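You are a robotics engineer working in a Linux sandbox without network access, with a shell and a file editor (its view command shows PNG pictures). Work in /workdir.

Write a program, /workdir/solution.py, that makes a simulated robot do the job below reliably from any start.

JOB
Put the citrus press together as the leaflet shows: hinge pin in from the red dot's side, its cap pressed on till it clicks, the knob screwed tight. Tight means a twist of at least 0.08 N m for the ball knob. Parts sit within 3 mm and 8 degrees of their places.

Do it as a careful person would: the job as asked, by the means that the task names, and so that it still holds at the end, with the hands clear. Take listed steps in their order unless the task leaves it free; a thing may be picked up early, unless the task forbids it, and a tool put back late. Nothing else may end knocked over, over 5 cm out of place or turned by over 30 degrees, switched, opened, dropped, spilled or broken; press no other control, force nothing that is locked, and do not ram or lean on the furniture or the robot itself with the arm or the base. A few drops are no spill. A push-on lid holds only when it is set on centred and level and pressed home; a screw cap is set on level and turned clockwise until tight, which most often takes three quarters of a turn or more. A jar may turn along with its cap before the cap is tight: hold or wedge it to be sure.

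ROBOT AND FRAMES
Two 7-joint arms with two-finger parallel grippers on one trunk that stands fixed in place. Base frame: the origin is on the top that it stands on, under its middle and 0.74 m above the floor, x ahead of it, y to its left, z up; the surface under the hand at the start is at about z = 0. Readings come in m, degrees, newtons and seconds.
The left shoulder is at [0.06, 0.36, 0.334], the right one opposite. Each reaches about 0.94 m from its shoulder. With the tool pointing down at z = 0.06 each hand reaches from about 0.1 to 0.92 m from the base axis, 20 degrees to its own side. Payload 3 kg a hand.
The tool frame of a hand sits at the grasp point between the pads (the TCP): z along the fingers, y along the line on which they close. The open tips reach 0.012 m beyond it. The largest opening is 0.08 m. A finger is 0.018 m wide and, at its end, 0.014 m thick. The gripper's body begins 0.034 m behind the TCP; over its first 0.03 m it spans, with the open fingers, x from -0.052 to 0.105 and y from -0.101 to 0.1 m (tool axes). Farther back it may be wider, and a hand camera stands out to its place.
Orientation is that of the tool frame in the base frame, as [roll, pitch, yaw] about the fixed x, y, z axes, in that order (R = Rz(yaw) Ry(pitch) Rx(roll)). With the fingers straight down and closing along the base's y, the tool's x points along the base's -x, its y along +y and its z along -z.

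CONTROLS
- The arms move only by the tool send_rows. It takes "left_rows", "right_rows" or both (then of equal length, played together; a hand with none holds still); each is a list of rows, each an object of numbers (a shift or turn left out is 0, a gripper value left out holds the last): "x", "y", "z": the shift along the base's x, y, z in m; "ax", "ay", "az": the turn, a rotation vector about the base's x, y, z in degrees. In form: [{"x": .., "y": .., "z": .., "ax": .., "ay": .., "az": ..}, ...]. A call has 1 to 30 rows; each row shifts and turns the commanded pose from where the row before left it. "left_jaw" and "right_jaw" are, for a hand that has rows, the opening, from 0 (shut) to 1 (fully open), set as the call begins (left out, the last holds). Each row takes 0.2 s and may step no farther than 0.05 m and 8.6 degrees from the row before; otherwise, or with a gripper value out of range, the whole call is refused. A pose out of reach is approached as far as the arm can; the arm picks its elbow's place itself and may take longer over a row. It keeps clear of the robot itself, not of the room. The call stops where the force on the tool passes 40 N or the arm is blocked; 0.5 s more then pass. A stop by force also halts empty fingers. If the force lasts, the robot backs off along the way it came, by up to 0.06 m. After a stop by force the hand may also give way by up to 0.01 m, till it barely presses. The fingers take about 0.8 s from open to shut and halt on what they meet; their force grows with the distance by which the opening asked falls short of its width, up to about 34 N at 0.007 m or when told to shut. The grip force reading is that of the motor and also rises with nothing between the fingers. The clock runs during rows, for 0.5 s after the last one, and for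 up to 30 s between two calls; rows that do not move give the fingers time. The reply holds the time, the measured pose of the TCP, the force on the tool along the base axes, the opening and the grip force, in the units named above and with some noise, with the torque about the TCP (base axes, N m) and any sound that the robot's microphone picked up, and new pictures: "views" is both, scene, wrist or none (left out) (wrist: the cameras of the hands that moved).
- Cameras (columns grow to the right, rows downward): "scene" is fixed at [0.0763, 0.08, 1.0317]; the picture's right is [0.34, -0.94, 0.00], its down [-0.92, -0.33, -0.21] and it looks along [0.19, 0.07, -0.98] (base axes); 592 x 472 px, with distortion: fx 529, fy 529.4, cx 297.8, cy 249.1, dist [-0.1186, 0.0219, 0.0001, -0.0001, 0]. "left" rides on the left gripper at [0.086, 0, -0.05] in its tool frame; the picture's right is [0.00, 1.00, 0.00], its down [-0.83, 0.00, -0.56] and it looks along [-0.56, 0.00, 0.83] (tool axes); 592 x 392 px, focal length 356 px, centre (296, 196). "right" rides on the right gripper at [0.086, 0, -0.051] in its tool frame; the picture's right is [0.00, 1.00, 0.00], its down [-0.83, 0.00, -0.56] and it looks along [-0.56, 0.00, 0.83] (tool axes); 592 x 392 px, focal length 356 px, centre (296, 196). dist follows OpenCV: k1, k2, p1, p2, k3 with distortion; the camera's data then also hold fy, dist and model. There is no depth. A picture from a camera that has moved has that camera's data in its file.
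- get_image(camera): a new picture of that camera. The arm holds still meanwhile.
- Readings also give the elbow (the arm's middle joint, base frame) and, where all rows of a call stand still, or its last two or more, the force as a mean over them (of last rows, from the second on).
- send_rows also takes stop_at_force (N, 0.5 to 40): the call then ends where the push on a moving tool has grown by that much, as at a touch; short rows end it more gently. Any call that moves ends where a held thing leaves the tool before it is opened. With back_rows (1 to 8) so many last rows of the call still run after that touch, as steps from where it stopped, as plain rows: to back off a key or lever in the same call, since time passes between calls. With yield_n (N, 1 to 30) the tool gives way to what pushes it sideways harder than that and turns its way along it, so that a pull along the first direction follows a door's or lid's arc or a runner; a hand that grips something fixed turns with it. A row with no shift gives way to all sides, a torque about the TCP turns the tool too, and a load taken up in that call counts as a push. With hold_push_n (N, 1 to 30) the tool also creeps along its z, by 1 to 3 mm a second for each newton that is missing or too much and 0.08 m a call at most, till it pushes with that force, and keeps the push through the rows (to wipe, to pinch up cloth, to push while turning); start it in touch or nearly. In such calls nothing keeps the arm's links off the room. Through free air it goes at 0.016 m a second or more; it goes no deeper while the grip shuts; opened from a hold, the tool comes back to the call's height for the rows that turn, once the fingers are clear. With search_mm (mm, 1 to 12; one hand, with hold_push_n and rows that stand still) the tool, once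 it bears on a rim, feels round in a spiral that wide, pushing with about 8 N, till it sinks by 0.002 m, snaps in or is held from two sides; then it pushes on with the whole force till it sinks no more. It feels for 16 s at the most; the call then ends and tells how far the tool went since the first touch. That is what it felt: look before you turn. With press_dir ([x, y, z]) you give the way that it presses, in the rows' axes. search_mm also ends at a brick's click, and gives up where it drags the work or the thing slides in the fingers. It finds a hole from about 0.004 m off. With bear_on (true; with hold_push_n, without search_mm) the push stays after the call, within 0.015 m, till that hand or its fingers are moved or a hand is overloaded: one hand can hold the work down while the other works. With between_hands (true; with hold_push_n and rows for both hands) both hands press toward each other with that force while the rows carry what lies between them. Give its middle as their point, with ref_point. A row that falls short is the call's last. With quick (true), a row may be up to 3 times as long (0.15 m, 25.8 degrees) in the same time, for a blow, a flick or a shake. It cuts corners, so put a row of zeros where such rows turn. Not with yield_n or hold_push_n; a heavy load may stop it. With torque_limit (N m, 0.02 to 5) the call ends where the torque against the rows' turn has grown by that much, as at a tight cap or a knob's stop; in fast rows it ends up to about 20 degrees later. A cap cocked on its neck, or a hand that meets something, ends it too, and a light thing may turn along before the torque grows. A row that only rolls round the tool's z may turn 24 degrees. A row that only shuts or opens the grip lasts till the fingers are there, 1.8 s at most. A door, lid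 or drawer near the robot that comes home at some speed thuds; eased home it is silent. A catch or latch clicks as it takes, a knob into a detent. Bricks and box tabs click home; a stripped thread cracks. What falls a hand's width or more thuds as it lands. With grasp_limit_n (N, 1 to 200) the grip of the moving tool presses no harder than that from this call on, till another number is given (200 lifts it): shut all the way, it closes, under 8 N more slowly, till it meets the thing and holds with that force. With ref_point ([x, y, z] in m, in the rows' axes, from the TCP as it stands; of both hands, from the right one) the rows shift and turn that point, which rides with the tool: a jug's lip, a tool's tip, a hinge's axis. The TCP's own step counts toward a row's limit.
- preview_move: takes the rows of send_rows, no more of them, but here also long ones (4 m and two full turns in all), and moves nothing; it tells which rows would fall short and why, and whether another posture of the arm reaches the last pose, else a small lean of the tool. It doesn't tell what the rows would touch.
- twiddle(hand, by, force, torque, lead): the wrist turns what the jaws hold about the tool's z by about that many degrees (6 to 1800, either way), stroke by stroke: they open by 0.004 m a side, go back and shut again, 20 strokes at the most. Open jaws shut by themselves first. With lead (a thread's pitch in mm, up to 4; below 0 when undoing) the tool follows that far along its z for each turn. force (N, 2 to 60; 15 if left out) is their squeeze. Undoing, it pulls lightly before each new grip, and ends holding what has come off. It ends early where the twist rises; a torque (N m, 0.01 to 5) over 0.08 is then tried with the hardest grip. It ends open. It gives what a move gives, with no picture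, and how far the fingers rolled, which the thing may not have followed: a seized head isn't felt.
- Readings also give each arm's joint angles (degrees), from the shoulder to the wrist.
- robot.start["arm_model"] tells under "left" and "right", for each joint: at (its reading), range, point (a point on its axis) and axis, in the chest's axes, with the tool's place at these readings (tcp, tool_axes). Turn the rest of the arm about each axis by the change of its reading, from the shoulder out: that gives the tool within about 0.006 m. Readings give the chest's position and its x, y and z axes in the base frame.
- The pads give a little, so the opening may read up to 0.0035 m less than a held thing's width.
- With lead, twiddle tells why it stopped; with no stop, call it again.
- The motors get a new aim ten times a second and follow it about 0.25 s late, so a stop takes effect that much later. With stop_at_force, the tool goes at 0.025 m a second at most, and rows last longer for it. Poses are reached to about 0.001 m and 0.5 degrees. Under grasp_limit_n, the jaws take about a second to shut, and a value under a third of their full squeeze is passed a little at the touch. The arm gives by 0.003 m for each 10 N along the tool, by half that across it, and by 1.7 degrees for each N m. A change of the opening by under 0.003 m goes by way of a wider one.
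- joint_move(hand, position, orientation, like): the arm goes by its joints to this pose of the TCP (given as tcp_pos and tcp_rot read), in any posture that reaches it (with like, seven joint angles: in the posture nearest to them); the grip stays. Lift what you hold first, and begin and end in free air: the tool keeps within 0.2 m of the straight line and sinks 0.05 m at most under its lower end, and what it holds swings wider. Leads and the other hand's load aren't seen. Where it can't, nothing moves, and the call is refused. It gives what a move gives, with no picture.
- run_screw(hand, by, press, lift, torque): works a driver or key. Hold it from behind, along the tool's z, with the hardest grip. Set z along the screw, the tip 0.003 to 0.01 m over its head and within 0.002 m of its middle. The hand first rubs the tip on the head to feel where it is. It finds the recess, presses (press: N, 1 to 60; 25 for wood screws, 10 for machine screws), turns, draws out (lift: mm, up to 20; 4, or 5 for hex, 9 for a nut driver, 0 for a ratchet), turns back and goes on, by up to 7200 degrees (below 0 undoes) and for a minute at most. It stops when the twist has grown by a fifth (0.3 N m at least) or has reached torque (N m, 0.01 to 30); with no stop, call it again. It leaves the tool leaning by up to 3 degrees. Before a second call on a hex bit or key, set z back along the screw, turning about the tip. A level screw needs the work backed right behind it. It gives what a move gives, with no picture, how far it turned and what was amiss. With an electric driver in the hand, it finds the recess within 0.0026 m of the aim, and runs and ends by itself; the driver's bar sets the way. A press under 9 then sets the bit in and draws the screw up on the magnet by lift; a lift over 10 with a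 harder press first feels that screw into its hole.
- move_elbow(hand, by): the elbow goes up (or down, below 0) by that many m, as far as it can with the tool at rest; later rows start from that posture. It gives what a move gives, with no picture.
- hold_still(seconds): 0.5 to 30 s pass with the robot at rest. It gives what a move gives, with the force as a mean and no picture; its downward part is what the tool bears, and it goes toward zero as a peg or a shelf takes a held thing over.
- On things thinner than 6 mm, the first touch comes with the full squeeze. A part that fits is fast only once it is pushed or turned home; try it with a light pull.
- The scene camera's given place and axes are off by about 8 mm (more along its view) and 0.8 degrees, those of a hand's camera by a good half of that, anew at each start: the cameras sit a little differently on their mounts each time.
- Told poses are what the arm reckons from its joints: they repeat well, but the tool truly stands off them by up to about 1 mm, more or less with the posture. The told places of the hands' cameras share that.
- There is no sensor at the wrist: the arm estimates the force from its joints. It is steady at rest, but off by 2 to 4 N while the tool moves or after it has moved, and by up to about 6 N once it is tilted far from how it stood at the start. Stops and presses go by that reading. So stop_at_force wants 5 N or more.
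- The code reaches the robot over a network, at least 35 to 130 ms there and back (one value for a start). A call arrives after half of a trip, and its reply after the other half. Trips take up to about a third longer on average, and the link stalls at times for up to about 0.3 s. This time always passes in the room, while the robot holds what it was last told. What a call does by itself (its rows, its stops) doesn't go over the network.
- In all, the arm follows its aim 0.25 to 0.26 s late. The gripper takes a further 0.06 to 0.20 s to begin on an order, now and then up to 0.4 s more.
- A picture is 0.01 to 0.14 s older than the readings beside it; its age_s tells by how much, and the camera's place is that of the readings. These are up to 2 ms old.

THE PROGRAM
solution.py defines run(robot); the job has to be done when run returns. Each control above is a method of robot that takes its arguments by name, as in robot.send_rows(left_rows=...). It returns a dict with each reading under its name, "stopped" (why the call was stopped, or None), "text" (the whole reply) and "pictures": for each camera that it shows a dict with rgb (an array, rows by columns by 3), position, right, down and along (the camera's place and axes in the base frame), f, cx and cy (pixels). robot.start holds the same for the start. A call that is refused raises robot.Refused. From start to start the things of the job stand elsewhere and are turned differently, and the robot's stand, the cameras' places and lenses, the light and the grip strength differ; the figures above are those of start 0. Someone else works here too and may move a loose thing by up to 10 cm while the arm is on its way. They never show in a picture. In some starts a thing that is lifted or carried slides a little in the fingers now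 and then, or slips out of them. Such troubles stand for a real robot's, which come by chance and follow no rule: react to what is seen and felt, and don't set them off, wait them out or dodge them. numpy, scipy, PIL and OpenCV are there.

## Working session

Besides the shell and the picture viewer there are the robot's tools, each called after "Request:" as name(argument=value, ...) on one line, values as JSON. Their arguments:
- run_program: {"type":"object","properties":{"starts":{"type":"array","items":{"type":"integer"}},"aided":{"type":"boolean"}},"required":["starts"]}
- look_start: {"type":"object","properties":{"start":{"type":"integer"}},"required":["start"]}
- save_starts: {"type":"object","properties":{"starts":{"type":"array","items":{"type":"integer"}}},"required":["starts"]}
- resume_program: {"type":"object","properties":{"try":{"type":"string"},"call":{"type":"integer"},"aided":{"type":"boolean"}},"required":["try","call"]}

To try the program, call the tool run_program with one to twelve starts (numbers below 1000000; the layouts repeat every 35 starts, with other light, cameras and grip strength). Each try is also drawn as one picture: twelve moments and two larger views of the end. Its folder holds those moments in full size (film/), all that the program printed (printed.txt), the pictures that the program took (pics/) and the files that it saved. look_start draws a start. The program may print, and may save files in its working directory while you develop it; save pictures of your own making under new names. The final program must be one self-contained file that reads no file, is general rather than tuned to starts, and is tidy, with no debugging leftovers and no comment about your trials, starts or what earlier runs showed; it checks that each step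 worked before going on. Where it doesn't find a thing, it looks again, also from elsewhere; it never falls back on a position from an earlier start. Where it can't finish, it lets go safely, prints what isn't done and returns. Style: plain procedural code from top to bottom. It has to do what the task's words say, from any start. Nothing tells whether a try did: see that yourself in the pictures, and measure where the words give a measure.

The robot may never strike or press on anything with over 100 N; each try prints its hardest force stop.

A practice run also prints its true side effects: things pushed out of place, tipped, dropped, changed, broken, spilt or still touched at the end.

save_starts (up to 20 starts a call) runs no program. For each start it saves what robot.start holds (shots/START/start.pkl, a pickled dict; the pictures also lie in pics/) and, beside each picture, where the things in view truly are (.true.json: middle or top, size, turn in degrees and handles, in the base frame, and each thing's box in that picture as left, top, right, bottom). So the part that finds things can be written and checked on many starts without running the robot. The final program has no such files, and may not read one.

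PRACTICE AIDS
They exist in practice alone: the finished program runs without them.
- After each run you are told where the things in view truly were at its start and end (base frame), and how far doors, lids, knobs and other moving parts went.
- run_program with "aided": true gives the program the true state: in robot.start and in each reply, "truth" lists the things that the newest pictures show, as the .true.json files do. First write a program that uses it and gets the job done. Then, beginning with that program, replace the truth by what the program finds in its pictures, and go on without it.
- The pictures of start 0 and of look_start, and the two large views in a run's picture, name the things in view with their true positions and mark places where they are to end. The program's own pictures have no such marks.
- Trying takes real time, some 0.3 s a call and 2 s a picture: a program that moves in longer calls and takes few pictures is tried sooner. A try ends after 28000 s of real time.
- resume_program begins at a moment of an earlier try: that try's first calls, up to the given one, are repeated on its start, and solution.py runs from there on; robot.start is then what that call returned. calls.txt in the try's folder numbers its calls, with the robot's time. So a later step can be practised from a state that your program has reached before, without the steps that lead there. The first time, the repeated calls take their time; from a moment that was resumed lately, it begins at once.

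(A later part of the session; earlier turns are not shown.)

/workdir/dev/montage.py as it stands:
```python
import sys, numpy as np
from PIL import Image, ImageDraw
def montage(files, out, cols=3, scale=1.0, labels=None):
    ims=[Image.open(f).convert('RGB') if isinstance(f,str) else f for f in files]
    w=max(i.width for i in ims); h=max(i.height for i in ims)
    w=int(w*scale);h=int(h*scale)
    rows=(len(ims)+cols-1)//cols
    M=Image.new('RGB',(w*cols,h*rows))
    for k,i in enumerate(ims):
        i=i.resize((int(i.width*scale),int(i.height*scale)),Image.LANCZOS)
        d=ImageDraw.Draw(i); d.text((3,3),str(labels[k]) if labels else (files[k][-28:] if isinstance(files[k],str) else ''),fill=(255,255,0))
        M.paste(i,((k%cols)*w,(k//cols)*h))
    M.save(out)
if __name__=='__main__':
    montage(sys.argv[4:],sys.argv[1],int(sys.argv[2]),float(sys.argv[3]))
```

View /workdir/dev/m1.png

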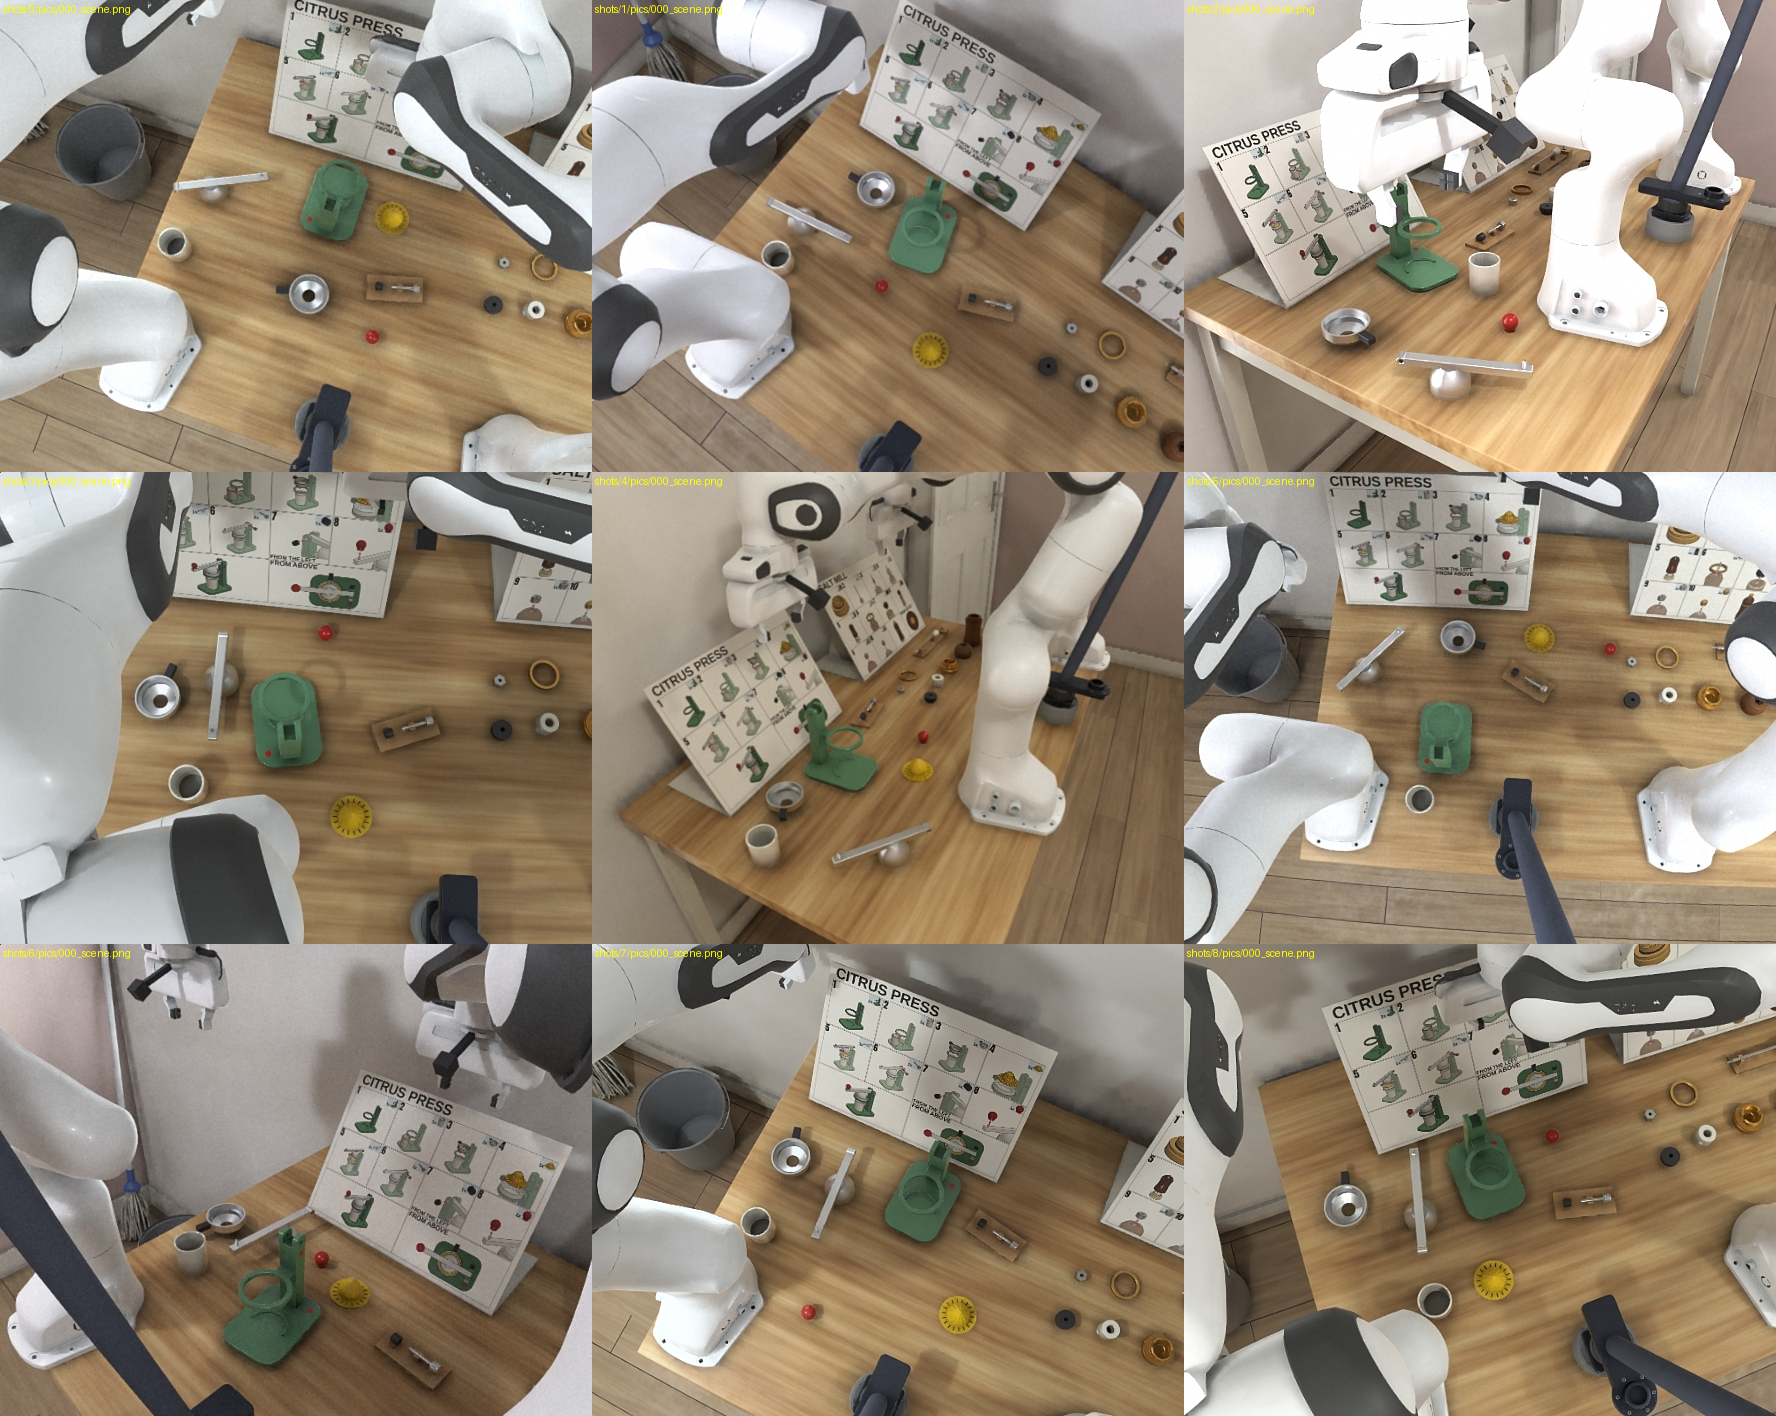

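View /workdir/dev/m2.png

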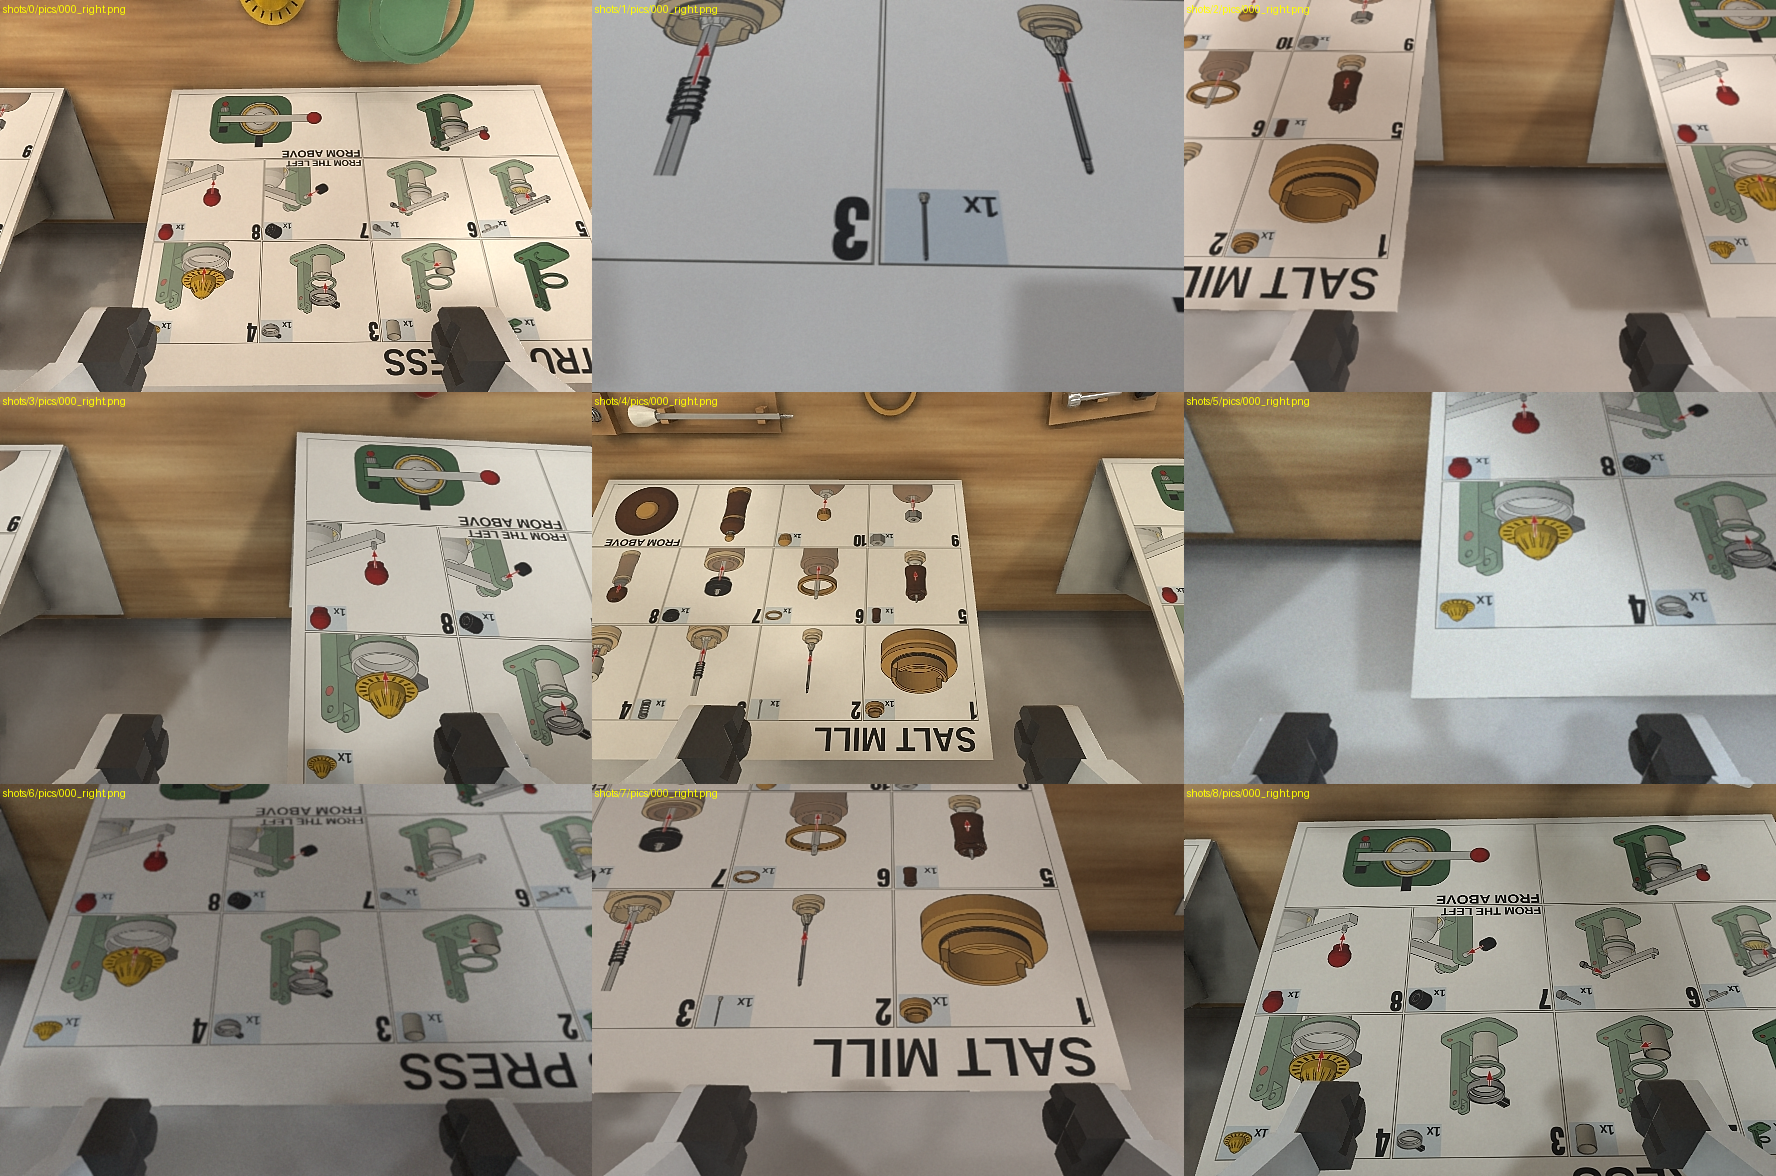

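```bash
cd /workdir && cat > dev/layouts.py <<'E'
import json,pickle,numpy as np,glob
NAMES=['green press stand','juice cup','juice funnel','reamer cone','press lever','hinge pin','pin cap','ball knob','pin rest','citrus press leaflet']
def truth(s):
    T={}
    for c in ('scene','left','right'):
        for t in json.load(open(f'/workdir/shots/{s}/pics/000_{c}.true.json'))['things']: T[t['name']]=t
    return T
def start(s): return pickle.load(open(f'/workdir/shots/{s}/start.pkl','rb'))
STARTS=[s for s in range(35) if s!=13]
if __name__=='__main__':
  for s in STARTS:
    T=truth(s); d=start(s)
    def f(n,y=True):
        if n not in T: return '      -       '
        t=T[n]; return '%4d,%4d'%(t['centre'][0]*1000,t['centre'][1]*1000)+(',%4d'%t['yaw'] if y else '')
    print('%2d'%s,'S',f(NAMES[0]),'C',f(NAMES[1],0),'F',f(NAMES[2]),'R',f(NAMES[3],0),'L',f(NAMES[4]),'P',f(NAMES[5]),'K',f(NAMES[7],0),'Lf',f(NAMES[9],0))
  for s in STARTS:
    d=start(s);p=d['pictures']
    print(s,np.round(d['left_tcp_pos'],2),np.round(d['right_tcp_pos'],2),'cam',np.round(p['scene']['position'],2),int(p['scene']['f']),p['scene']['rgb'].shape[:2],int(p['left']['f']),int(p['right']['f']),p['left']['rgb'].shape[:2],d['chest position'],d['arm_model']['left']['point'][0], 'dist' in p['left'])
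E
python3 dev/layouts.py
```

```text
 0 S  421, 112,  90 C  227, 379 F  220, 114, 100 R  428,  -9 L  375, 338,  25 P  295, -73, -64 K  185, -40 Lf  623,  84
 1 S  399, 197, -74 C  184, 393 F  415, 340,  95 R  217,  50 L  279, 391,   9 P  364,  -6, -57 K  261, 200 Lf  622, 243
 2 S  365, 420,-107 C  221, 410 F  316, 653, 171 R       -        L  107, 651, -67 P  309, 218, -84 K  122, 493 Lf  572, 438
 3 S  312, 269, 101 C  190, 416 F  348, 484, -18 R  160, 152 L  360, 385, -90 P  319,  48, -58 K  477, 210 Lf  624, 313
 4 S  381, 451, -86 C  372, 721 F  416, 605, 124 R  228, 374 L  179, 620, 143 P  437, 220, -71 K  262, 271 Lf  599, 469
 5 S  159, 153,  92 C   24, 190 F  379, 130,-106 R  404, -40 L  314, 326,  49 P  290, -34,-107 K  385,-200 Lf  559, 202
 6 S  234, 119, -80 C  223, 319 F  326, 368, 173 R  375,  77 L  366, 258, -95 P  336, -98, -81 K  393, 161 Lf  592,  87
 7 S  370,  81, -93 C  186, 336 F  349, 353,  16 R  198, -67 L  303, 236, -85 P  362, -91, -90 K   85, 182 Lf  565, 173
 8 S  352,  83, -89 C  163, 239 F  389, 333, -15 R  169, 133 L  339, 212,  77 P  240, -85, -92 K  380, -58 Lf  557,  45
 9 S  426, 146, -91 C  178, 442 F  413, 357,   8 R  262, 110 L  368, 259, -93 P  460, -10, -72 K  221, -81 Lf  624, 190
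10 S  346, 113, -42 C  196, 267 F  321, 325,  78 R  165, 161 L  420, 323, 175 P  297, -72, -69 K  384, -53 Lf  584, 204
11 S  260, 158,  73 C  197, 327 F  333, 393, -40 R  257,-118 L  360, 285, -90 P  378, -49, -54 K  193, -24 Lf  601, 224
12 S  213,  81, 154 C  281, 397 F  430, 365,-171 R  413,  87 L  329, 252, -94 P  433, -69, -74 K  304, -52 Lf  617, 183
14 S  335, 184, -77 C  199, 332 F  353, 334,  19 R  453,  52 L  171, 157, 166 P  349, -84, -58 K  339,-194 Lf  624, 140
15 S  395, 113,  80 C  153, 187 F  430, 349,-135 R  279,-138 L  360, 235, -90 P  386, -54,-111 K  166,  86 Lf  618, 104
16 S  372,  90, -83 C  351, 209 F  342, 336,-143 R  395,-109 L  151, 108,   3 P  263,-104,-100 K  105, -70 Lf  577, 147
17 S  414, 156, -76 C  320, 377 F  439, 343,-167 R  451, -11 L  159, 118,-149 P  294, -45, -85 K  493,-135 Lf  629, 183
18 S  430, 117,-173 C  312, 229 F  336, 348,-151 R  219,-158 L  203, 126, 171 P  297,   9, -85 K  412, -44 Lf  625, 198
19 S  413, 369, -71 C  264, 395 F  422, 602, 179 R  462, 142 L  238, 569, 140 P  355, 132, -70 K  265, 171 Lf  630, 330
20 S  412, 136, -87 C  212, 387 F  374, 372, 122 R  236,  90 L  369, 261, -88 P  386, -80, -58 K  288, -26 Lf  610, 185
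21 S  402, 120,   3 C  242, 189 F  302, 423, 158 R  400, -79 L  293, 300, -99 P  261, -51, -83 K  114, 184 Lf  580, 149
22 S  431, 348, -88 C  212, 497 F  220, 595, 175 R  298, 306 L  436, 519, 175 P  426, 112, -83 K  256, 207 Lf  626, 389
23 S  299,  91, 100 C  161,  69 F  357, 345,   2 R  138, -39 L  286, 233,  77 P  320, -86, -51 K  154, 230 Lf  553, 145
24 S  450,   3,  -2 C  228, 433 F  396, 270, -80 R  304, 134 L  229, 293, 124 P  319, -43, -90 K  107, 161 Lf  623, 203
25 S  406, 206,  -8 C  217, 403 F  478, 398,   6 R  463,  -5 L  257, 236,   5 P  275,  40, -96 K  174, 275 Lf  628, 122
26 S  402, 159, -95 C  197, 377 F  396, 346,  66 R  475, -82 L  191, 202,  18 P  344,  -3, -45 K  105,   9 Lf  633, 194
27 S  380, 349, -95 C  105, 519 F  443, 615,  95 R  228, 448 L  410, 489, -74 P  463, 163, -69 K  184, 188 Lf  626, 392
28 S  398, 178,  -2 C  336, 344 F  523, 443, -54 R  236, -85 L  190, 118, -40 P  372,  -6, -90 K  364, -82 Lf  605, 112
29 S  340, 118,  90 C  281, 381 F  396, 373, 165 R  154,  33 L  311, 268, -95 P  322, -43, -89 K  225, -59 Lf  576, 168
30 S  397, 132,  92 C  285, 430 F  389, 398,  70 R  435, -50 L  313, 279, -82 P  243,  36, -79 K  281, 156 Lf  623, 242
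31 S  394, 100, -81 C  131, 158 F  405, 336,-167 R  217,  -7 L  335, 212, -90 P  462, -78, -84 K  351,-122 Lf  626, 165
32 S  362, 124,  84 C  225, 363 F  362, 277,-108 R  392, -35 L  153, 224, -65 P  273, -69, -91 K  206,  36 Lf  579, 107
33 S  399, 374, -93 C  137, 569 F  341, 617, -28 R  213, 354 L  413, 498, -85 P  301, 207,-102 K  444,  92 Lf  628, 337
34 S  449, 192,   3 C  324, 601 F  150, 620, 161 R  360, 343 L  299, 499, -86 P  261, 240, -59 K  468, 429 Lf  629, 390
0 [0.52 0.44 0.35] [0.49 0.01 0.36] cam [0.08 0.08 1.03] 529 (472, 592) 356 356 (392, 592) [0.0001, 0.0, 0.3338] [0.06, 0.36, 0.0] False
1 [0.41 0.43 0.36] [ 0.69 -0.36  0.24] cam [0.05 0.04 1.13] 588 (472, 592) 356 356 (392, 592) [0.0001, -0.0, 0.3339] [0.06, 0.36, 0.0] False
2 [0.07 0.78 0.35] [0.55 0.1  0.34] cam [-0.25  1.18  0.56] 588 (472, 592) 356 356 (392, 592) [-0.0, -0.0002, 0.3342] [0.06, 0.36, 0.0] False
3 [0.44 0.51 0.32] [0.55 0.11 0.29] cam [0.06 0.24 0.94] 573 (472, 592) 356 356 (392, 592) [0.0, 0.0001, 0.3341] [0.06, 0.36, 0.0] False
4 [0.46 0.49 0.35] [0.49 0.01 0.37] cam [-0.09  1.1   0.71] 474 (472, 592) 356 356 (392, 592) [0.0001, 0.0, 0.3341] [0.06, 0.36, 0.0] False
5 [0.35 0.47 0.31] [0.58 0.02 0.32] cam [-0.01  0.07  1.02] 483 (472, 592) 356 356 (392, 592) [-0.0001, 0.0, 0.3339] [0.06, 0.36, 0.0] False
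6 [0.39 0.5  0.38] [0.58 0.03 0.33] cam [-0.15 -0.31  0.68] 530 (472, 592) 356 356 (392, 592) [-0.0002, -0.0001, 0.334] [0.06, 0.36, 0.0] False
7 [0.52 0.45 0.32] [ 0.57 -0.36  0.32] cam [0.03 0.   1.09] 588 (472, 592) 356 356 (392, 592) [-0.0, -0.0, 0.3342] [0.06, 0.36, 0.0] False
8 [0.49 0.46 0.35] [0.48 0.   0.29] cam [0.04 0.2  1.02] 588 (472, 592) 356 356 (392, 592) [-0.0, 0.0, 0.334] [0.06, 0.36, 0.0] False
9 [0.39 0.51 0.38] [0.54 0.06 0.27] cam [0.08 0.12 0.96] 588 (472, 592) 356 356 (392, 592) [0.0, -0.0, 0.3339] [0.06, 0.36, 0.0] False
10 [0.44 0.45 0.35] [ 0.59 -0.01  0.35] cam [ 0.11 -0.06  0.94] 420 (472, 592) 356 356 (392, 592) [0.0001, -0.0001, 0.3339] [0.06, 0.36, 0.0] False
11 [0.44 0.53 0.36] [0.49 0.01 0.3 ] cam [0.1  0.68 0.89] 582 (472, 592) 356 356 (392, 592) [-0.0, 0.0001, 0.334] [0.06, 0.36, 0.0] False
12 [0.41 0.5  0.29] [0.57 0.03 0.27] cam [-0.04  0.19  1.34] 588 (472, 592) 356 356 (392, 592) [-0.0001, -0.0, 0.334] [0.06, 0.36, 0.0] False
14 [0.43 0.52 0.28] [0.55 0.1  0.31] cam [-0.02 -0.02  1.  ] 491 (472, 592) 356 356 (392, 592) [-0.0001, -0.0001, 0.3342] [0.06, 0.36, 0.0] False
15 [0.45 0.51 0.36] [0.58 0.05 0.35] cam [0.15 0.81 0.69] 580 (472, 592) 356 356 (392, 592) [0.0, 0.0002, 0.3341] [0.06, 0.36, 0.0] False
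16 [0.47 0.48 0.34] [0.48 0.02 0.35] cam [-0.01  0.05  1.05] 492 (472, 592) 356 356 (392, 592) [-0.0, 0.0001, 0.3339] [0.06, 0.36, 0.0] False
17 [0.36 0.43 0.32] [ 0.59 -0.03  0.35] cam [ 0.07 -0.1   1.01] 552 (472, 592) 356 356 (392, 592) [-0.0001, 0.0, 0.334] [0.06, 0.36, 0.0] False
18 [0.48 0.47 0.35] [0.58 0.04 0.34] cam [ 0.12 -0.06  1.02] 426 (472, 592) 356 356 (392, 592) [0.0, 0.0002, 0.334] [0.06, 0.36, 0.0] False
19 [0.43 0.52 0.35] [0.65 0.01 0.31] cam [0.1  0.08 1.06] 588 (472, 592) 356 356 (392, 592) [-0.0, -0.0001, 0.334] [0.06, 0.36, 0.0] False
20 [0.47 0.48 0.28] [ 0.52 -0.03  0.36] cam [0.13 0.11 0.96] 562 (472, 592) 356 356 (392, 592) [0.0, 0.0001, 0.3339] [0.06, 0.36, 0.0] False
21 [0.38 0.5  0.34] [0.55 0.03 0.31] cam [0.02 0.16 0.99] 571 (472, 592) 356 356 (392, 592) [0.0002, -0.0, 0.3339] [0.06, 0.36, 0.0] False
22 [0.41 0.52 0.29] [0.48 0.03 0.37] cam [0.06 0.12 1.01] 588 (472, 592) 356 356 (392, 592) [-0.0, 0.0, 0.3342] [0.06, 0.36, 0.0] False
23 [0.43 0.52 0.36] [ 0.49 -0.    0.27] cam [-0.01  0.13  0.99] 588 (472, 592) 356 356 (392, 592) [-0.0002, -0.0001, 0.3339] [0.06, 0.36, 0.0] False
24 [0.52 0.43 0.27] [ 0.6  -0.03  0.35] cam [ 0.07 -0.02  1.  ] 556 (472, 592) 356 356 (392, 592) [-0.0002, 0.0, 0.3342] [0.06, 0.36, 0.0] False
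25 [0.45 0.5  0.33] [0.55 0.08 0.34] cam [0.03 0.06 0.98] 526 (472, 592) 356 356 (392, 592) [-0.0001, -0.0, 0.3341] [0.06, 0.36, 0.0] False
26 [0.34 0.48 0.31] [0.58 0.04 0.34] cam [0.09 0.   1.03] 561 (472, 592) 356 356 (392, 592) [-0.0, 0.0, 0.334] [0.06, 0.36, 0.0] False
27 [0.41 0.56 0.37] [0.56 0.05 0.35] cam [0.03 0.88 0.83] 552 (472, 592) 356 356 (392, 592) [-0.0001, 0.0001, 0.3339] [0.06, 0.36, 0.0] False
28 [0.42 0.51 0.38] [0.49 0.   0.27] cam [-0.03  0.18  1.  ] 472 (472, 592) 356 356 (392, 592) [0.0, -0.0, 0.334] [0.06, 0.36, 0.0] False
29 [0.47 0.47 0.3 ] [ 0.49 -0.01  0.34] cam [-0.15 -0.21  0.72] 503 (472, 592) 356 356 (392, 592) [-0.0001, -0.0002, 0.3342] [0.06, 0.36, 0.0] False
30 [0.32 0.47 0.3 ] [0.59 0.03 0.37] cam [0.13 0.16 1.01] 494 (472, 592) 356 356 (392, 592) [0.0, 0.0001, 0.3341] [0.06, 0.36, 0.0] False
31 [0.49 0.45 0.29] [0.48 0.01 0.34] cam [0.07 0.17 0.96] 588 (472, 592) 356 356 (392, 592) [-0.0, -0.0, 0.3338] [0.06, 0.36, 0.0] False
32 [0.39 0.55 0.28] [0.54 0.02 0.38] cam [0.06 0.06 1.02] 544 (472, 592) 356 356 (392, 592) [-0.0001, -0.0001, 0.334] [0.06, 0.36, 0.0] False
33 [0.38 0.56 0.36] [0.48 0.05 0.38] cam [0.01 0.93 0.74] 442 (472, 592) 356 356 (392, 592) [0.0002, 0.0, 0.334] [0.06, 0.36, 0.0] False
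34 [0.36 0.48 0.28] [0.64 0.06 0.29] cam [0.05 0.06 1.05] 588 (472, 592) 356 356 (392, 592) [-0.0002, -0.0001, 0.334] [0.06, 0.36, 0.0] False
```

```bash
cd /workdir && cat > dev/base.py <<'E'
import numpy as np
from scipy.spatial.transform import Rotation as Rot
def rpy(a): return Rot.from_euler('xyz',a,degrees=True).as_matrix()
def torpy(R): return Rot.from_matrix(R).as_euler('xyz',degrees=True)
def rv(v): return Rot.from_rotvec(np.array(v,float),degrees=True).as_matrix()
def unit(v): v=np.array(v,float); return v/np.linalg.norm(v)
def frame(z,x):
    z=unit(z); x=unit(np.array(x,float)-z*np.dot(x,z)); return np.column_stack([x,np.cross(z,x),z])
DOWN=frame([0,0,-1],[-1,0,0])
class G: pass
def init(robot):
    G.robot=robot; G.r=robot.start
def pose(h): return np.array(G.r[h+'_tcp_pos']),rpy(G.r[h+'_tcp_rot'])
def go(h,p,R=None,step=0.03,astep=8,**kw):
    p0,R0=pose(h)
    if R is None: R=R0
    d=np.array(p)-p0; w=Rot.from_matrix(R@R0.T).as_rotvec(degrees=True)
    n=int(max(1,np.ceil(np.linalg.norm(d)/step),np.ceil(np.linalg.norm(w)/astep)))
    row=dict(zip(['x','y','z','ax','ay','az'],[float(v) for v in np.r_[d,w]/n]))
    while n>0:
        k=min(n,30); n-=k
        G.r=G.robot.send_rows(**{h+'_rows':[row]*k},**kw)
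        if G.r['stopped']: print('STOP',G.r['stopped']); break
    p1,R1=pose(h)
    print(h,'at',np.round(p1,4),'err',np.round((p1-p)*1000,1),np.round(Rot.from_matrix(R@R1.T).magnitude()*57.3,1),G.r[h+'_joint angles'],G.r[h+'_ft_force'])
    return G.r
CAMP=np.array([0.086,0,-0.05]); CAMZ=unit([-0.562,0,0.827])
def campose(target,dist,az,el):
    # camera looks at target from distance dist; az: heading of the view, el: degrees below level
    a,e=np.radians([az,el])
    along=np.array([np.cos(a)*np.cos(e),np.sin(a)*np.cos(e),-np.sin(e)])
    right=np.array([-np.sin(a),np.cos(a),0])
    C=np.column_stack([right,np.cross(along,right),along])
    Ct=np.column_stack([[0,1,0],np.cross(CAMZ,[0,1,0]),CAMZ])
    R=C@Ct.T
    return np.array(target)-along*dist-R@CAMP,R
E
cat > solution.py <<'E'
import sys; sys.path.insert(0,'/workdir/dev')
from base import *
def run(robot):
    init(robot)
    print(robot.start.get('truth'))
    go('right',[0.35,-0.3,0.4])
    go('left',[0.40,0.3,0.4])
    for z,x in ((0.205,0.64),(0.13,0.60),(0.05,0.555)):
        for y in (0.23,0.13,0.035,-0.06):
            p,R=campose([x,y,z],0.19 if z>0.1 else 0.23,0,38 if z>0.1 else 56)
            go('left',p,R,views='wrist')
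    print(G.r['text'])
    print({k:v for k,v in G.r.items() if k not in('text','pictures')})
E
```

```text
(no output)
```

Request:
run_program(starts=[5], aided=true)

```text
start 5: the program ran to its end; ended at 26 s after 14 calls; force stops 0; side effects: none; picture: runs/003_start5/film.png
truly, at the start (base frame, m): green press stand middle [0.159, 0.153, 0.08], turned 92.0 degrees; juice cup middle [0.024, 0.19, 0.031], turned -62.0 degrees; juice funnel middle [0.379, 0.13, 0.016], turned -106.0 degrees; reamer cone middle [0.404, -0.04, 0.018], turned -86.0 degrees; press lever middle [0.314, 0.326, 0.031], turned 49.0 degrees; hinge pin middle [0.29, -0.034, 0.02], turned -107.0 degrees; pin cap middle [0.314, 0.012, 0.02], turned 39.0 degrees; ball knob middle [0.385, -0.2, 0.015], turned -77.0 degrees; citrus press leaflet middle [0.559, 0.202, 0.133], turned -89.0 degrees; pin rest middle [0.298, -0.018, 0.01], turned -118.0 degrees
truly, at the end (base frame, m): green press stand middle [0.159, 0.153, 0.08], turned 92.0 degrees; juice cup middle [0.024, 0.19, 0.031], turned -62.0 degrees; juice funnel middle [0.379, 0.13, 0.016], turned -106.0 degrees; reamer cone middle [0.404, -0.04, 0.018], turned -86.0 degrees; press lever middle [0.314, 0.326, 0.031], turned 49.0 degrees; hinge pin middle [0.29, -0.034, 0.02], turned -107.0 degrees; pin cap middle [0.314, 0.012, 0.02], turned 39.0 degrees; ball knob middle [0.385, -0.2, 0.015], turned -77.0 degrees; pin rest middle [0.298, -0.018, 0.01], turned -118.0 degrees; citrus press leaflet middle [0.559, 0.202, 0.133], turned -89.0 degrees; hexagon drive nut middle [0.36, -0.25, 0.007], turned -80.0 degrees; guide bush middle [0.27, -0.25, 0.009], turned -90.0 degrees; brass band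 middle [0.38, -0.335, 0.004], turned -90.0 degrees; burr ring middle [0.285, -0.33, 0.014], turned -55.0 degrees; mill foot middle [0.29, -0.43, 0.015], turned -90.0 degrees; salt mill leaflet middle [0.574, -0.46, 0.133], turned -90.0 degrees
8.2], 'right_elbow': [-0.11, -0.442, 0.6009], "left joints allow a turn about the tool's z of": [280.0, -80.0], 'chest position': [-0.0001, 0.0, 0.3339], 'chest axes': [[1.0, 0.0, 0.0], [0.0, 1.0, 0.0], [0.0, 0.0, 1.0]], 'truth': [{'name': 'green press stand', 'centre': [0.159, 0.153, 0.08], 'size': [0.11, 0.152, 0.159], 'yaw': 92.0, 'tilt': 0, 'foot_top_z': [0.0, 0.159]}, {'name': 'juice cup', 'centre': [0.024, 0.19, 0.031], 'size': [0.056, 0.056, 0.062], 'yaw': -62.0, 'tilt': 0, 'foot_top_z': [0.0, 0.062]}, {'name': 'juice funnel', 'centre': [0.379, 0.13, 0.016], 'size': [0.102, 0.076, 0.032], 'yaw': -106.0, 'tilt': 0, 'foot_top_z': [0.0, 0.032]}, {'name': 'reamer cone', 'centre': [0.404, -0.04, 0.018], 'size': [0.069, 0.069, 0.036], 'yaw': -86.0, 'tilt': 0, 'foot_top_z': [0.0, 0.036]}, {'name': 'press lever', 'centre': [0.314, 0.326, 0.031], 'size': [0.057, 0.189, 0.062], 'yaw': 49.0, 'tilt': 0, 'foot_top_z': [0.0, 0.062]}, {'name': 'hinge pin', 'centre': [0.29, -0.034, 0.02], 'size': [0.016, 0.016, 0.054], 'yaw': -107.0, 'tilt': 90, 'foot_top_z': [0.012, 0.028]}, {'name': 'pin cap', 'centre': [0.314, 0.012, 0.02], 'size': [0.016, 0.016, 0.014], 'yaw': 39.0, 'tilt': 90, 'foot_top_z': [0.012, 0.028]}, {'name': 'ball knob', 'centre': [0.385, -0.2, 0.015], 'size': [0.028, 0.028, 0.03], 'yaw': -77.0, 'tilt': 0, 'foot_top_z': [0.0, 0.03]}, {'name': 'pin rest', 'centre': [0.298, -0.018, 0.01], 'size': [0.11, 0.05, 0.02], 'yaw': -118.0, 'tilt': 0, 'foot_top_z': [0.0, 0.021]}, {'name': 'citrus press leaflet', 'centre': [0.559, 0.202, 0.133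], 'size': [0.42, 0.193, 0.265], 'yaw': -89.0, 'tilt': 0, 'foot_top_z': [0.0, 0.265]}, {'name': 'hexagon drive nut', 'centre': [0.36, -0.25, 0.007], 'size': [0.019, 0.022, 0.014], 'yaw': -80.0, 'tilt': 0, 'foot_top_z': [0.0, 0.014]}, {'name': 'guide bush', 'centre': [0.27, -0.25, 0.009], 'size': [0.035, 0.035, 0.018], 'yaw': -90.0, 'tilt': 0, 'foot_top_z': [0.0, 0.018]}, {'name': 'brass band', 'centre': [0.38, -0.335, 0.004], 'size': [0.053, 0.053, 0.008], 'yaw': -90.0, 'tilt': 0, 'foot_top_z': [0.0, 0.008]}, {'name': 'burr ring', 'centre': [0.285, -0.33, 0.014], 'size': [0.041, 0.032, 0.028], 'yaw': -55.0, 'tilt': 0, 'foot_top_z': [0.0, 0.028]}, {'name': 'mill foot', 'centre': [0.29, -0.43, 0.015], 'size': [0.058, 0.058, 0.03], 'yaw': -90.0, 'tilt': 0, 'foot_top_z': [0.0, 0.03]}, {'name': 'salt mill leaflet', 'centre': [0.574, -0.46, 0.133], 'size': [0.42, 0.193, 0.265], 'yaw': -90.0, 'tilt': 0, 'foot_top_z': [0.0, 0.265]}]}
```

```bash
cd /workdir && ls runs/003_start5 runs/003_start5/pics | head -50; cut -c1-260 runs/003_start5/printed.txt | sed -n 2,50p; head -20 runs/003_start5/calls.txt | cut -c1-200; python3 dev/montage.py dev/m1.png 3 1 runs/003_start5/pics/*left.png
```

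```text
runs/003_start5:
calls.txt
film
film.png
pics
printed.txt
solution.py

runs/003_start5/pics:
000_left.json
000_left.png
000_right.json
000_right.png
000_scene.json
000_scene.png
004_left.json
004_left.png
005_left.json
005_left.png
006_left.json
006_left.png
008_left.json
008_left.png
009_left.json
009_left.png
010_left.json
010_left.png
012_left.json
012_left.png
013_left.json
013_left.png
014_left.json
014_left.png
016_left.json
016_left.png
017_left.json
017_left.png
018_left.json
018_left.png
right at [ 0.3497 -0.3003  0.3999] err [-0.3 -0.3 -0.1] 0.2 [22.3, -49.8, -8.2, 150.7, -6.2, 78.7, 18.2] [1.3, 1.6, -0.5]
left at [0.3999 0.2995 0.4003] err [-0.1 -0.5  0.3] 0.1 [16.9, -39.1, -5.5, 144.6, -3.6, 74.5, 13.6] [0.4, 1.9, 1.0]
left at [0.587  0.2301 0.3003] err [-0.4  0.1 -0.4] 0.2 [16.4, -5.7, -2.0, 135.9, -8.2, 32.7, 20.7] [-1.3, 2.0, 1.5]
left at [0.5878 0.1304 0.3005] err [ 0.4  0.4 -0.2] 0.2 [20.4, 0.0, 4.2, 128.6, -12.8, 35.8, 33.8] [1.4, 3.0, 0.4]
left at [0.5871 0.0349 0.3   ] err [-0.3 -0.1 -0.7] 0.2 [25.3, 7.6, 8.2, 118.4, -17.0, 40.4, 44.9] [0.3, 2.4, 0.4]
left at [ 0.5872 -0.06    0.3019] err [-0.2  0.   1.2] 0.2 [31.0, 17.1, 10.4, 104.6, -20.1, 46.4, 53.1] [-0.4, 2.8, -0.2]
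left at [0.5479 0.231  0.2259] err [0.5 1.  0.2] 0.2 [15.0, -3.6, -0.5, 146.4, -12.7, 20.2, 25.7] [0.5, -1.5, -0.7]
left at [0.5482 0.1297 0.2246] err [ 0.8 -0.3 -1.1] 0.2 [19.6, 2.1, 5.7, 138.6, -19.5, 24.4, 42.1] [0.6, 3.6, 0.6]
left at [0.5464 0.0346 0.226 ] err [-1.  -0.4  0.3] 0.2 [25.4, 9.1, 9.3, 128.3, -23.6, 30.1, 53.6] [0.5, 3.2, -0.8]
left at [ 0.548  -0.059   0.2252] err [ 0.6  1.  -0.5] 0.2 [34.7, 18.1, 7.8, 114.8, -24.1, 36.1, 60.1] [1.0, 2.0, 0.2]
left at [0.5125 0.2297 0.1907] err [ 0.3 -0.3  0.3] 0.3 [14.1, -0.2, 2.0, 142.3, 0.3, 37.8, 15.6] [1.1, -0.6, 0.5]
left at [0.5114 0.1301 0.1904] err [-0.8  0.1  0. ] 0.4 [19.6, 5.4, 7.3, 135.0, -0.8, 40.1, 27.8] [-0.8, 0.9, 0.2]
left at [0.5125 0.0354 0.1907] err [0.3 0.4 0.3] 0.4 [25.2, 12.8, 10.6, 124.7, -3.2, 43.3, 38.2] [-0.2, 2.4, -0.1]
left at [ 0.5115 -0.0602  0.1896] err [-0.7 -0.2 -0.8] 0.2 [31.4, 21.8, 12.3, 111.6, -6.1, 47.2, 46.8] [0.1, 3.2, 1.6]
t: 26.3
left_tcp_pos: [0.5115, -0.0602, 0.1896]
left_tcp_rot: [-179.9, -0.1, 179.9]
left_ft_force: [0.1, 3.2, 1.6]
left_ft_torque: [-0.45, 0.32, -0.13]
left_finger_gap: 0.08
left_finger_force: 0.0
left_joint angles: [31.4, 21.8, 12.3, 111.6, -6.1, 47.2, 46.8]
left_elbow: [0.2151, 0.2451, 0.597]
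right_tcp_pos: [0.3498, -0.3002, 0.4]
right_tcp_rot: [-180.0, 0.0, -179.9]
right_ft_force: [-0.4, 2.7, -0.9]
right_ft_torque: [-0.27, -0.03, -0.05]
right_finger_gap: 0.08
right_finger_force: 0.1
right_joint angles: [22.2, -49.7, -8.0, 150.6, -6.3, 78.8, 18.2]
right_elbow: [-0.11, -0.442, 0.6009]
left joints allow a turn about the tool's z of: [280.0, -80.0]
chest position: [-0.0001, 0.0, 0.3339]
chest axes: [[1.0, 0.0, 0.0], [0.0, 1.0, 0.0], [0.0, 0.0, 1.0]]
{'stopped': None, 't': 26.3, 'left_tcp_pos': [0.5115, -0.0602, 0.1896], 'left_tcp_rot': [-179.9, -0.1, 179.9], 'left_ft_force': [0.1, 3.2, 1.6], 'left_ft_torque': [-0.45, 0.32, -0.13], 'left_finger_gap': 0.08, 'left_finger_force': 0.0, 'left_joint angles': [31
1 3.4 s send_rows
2 5.5 s send_rows
3 7.7 s send_rows
4 9.2 s send_rows
5 10.5 s send_rows
6 11.9 s send_rows
7 14.7 s send_rows
8 16.1 s send_rows
9 17.4 s send_rows
10 18.8 s send_rows
11 21.4 s send_rows
12 23.5 s send_rows
13 24.9 s send_rows
14 26.3 s send_rows
```

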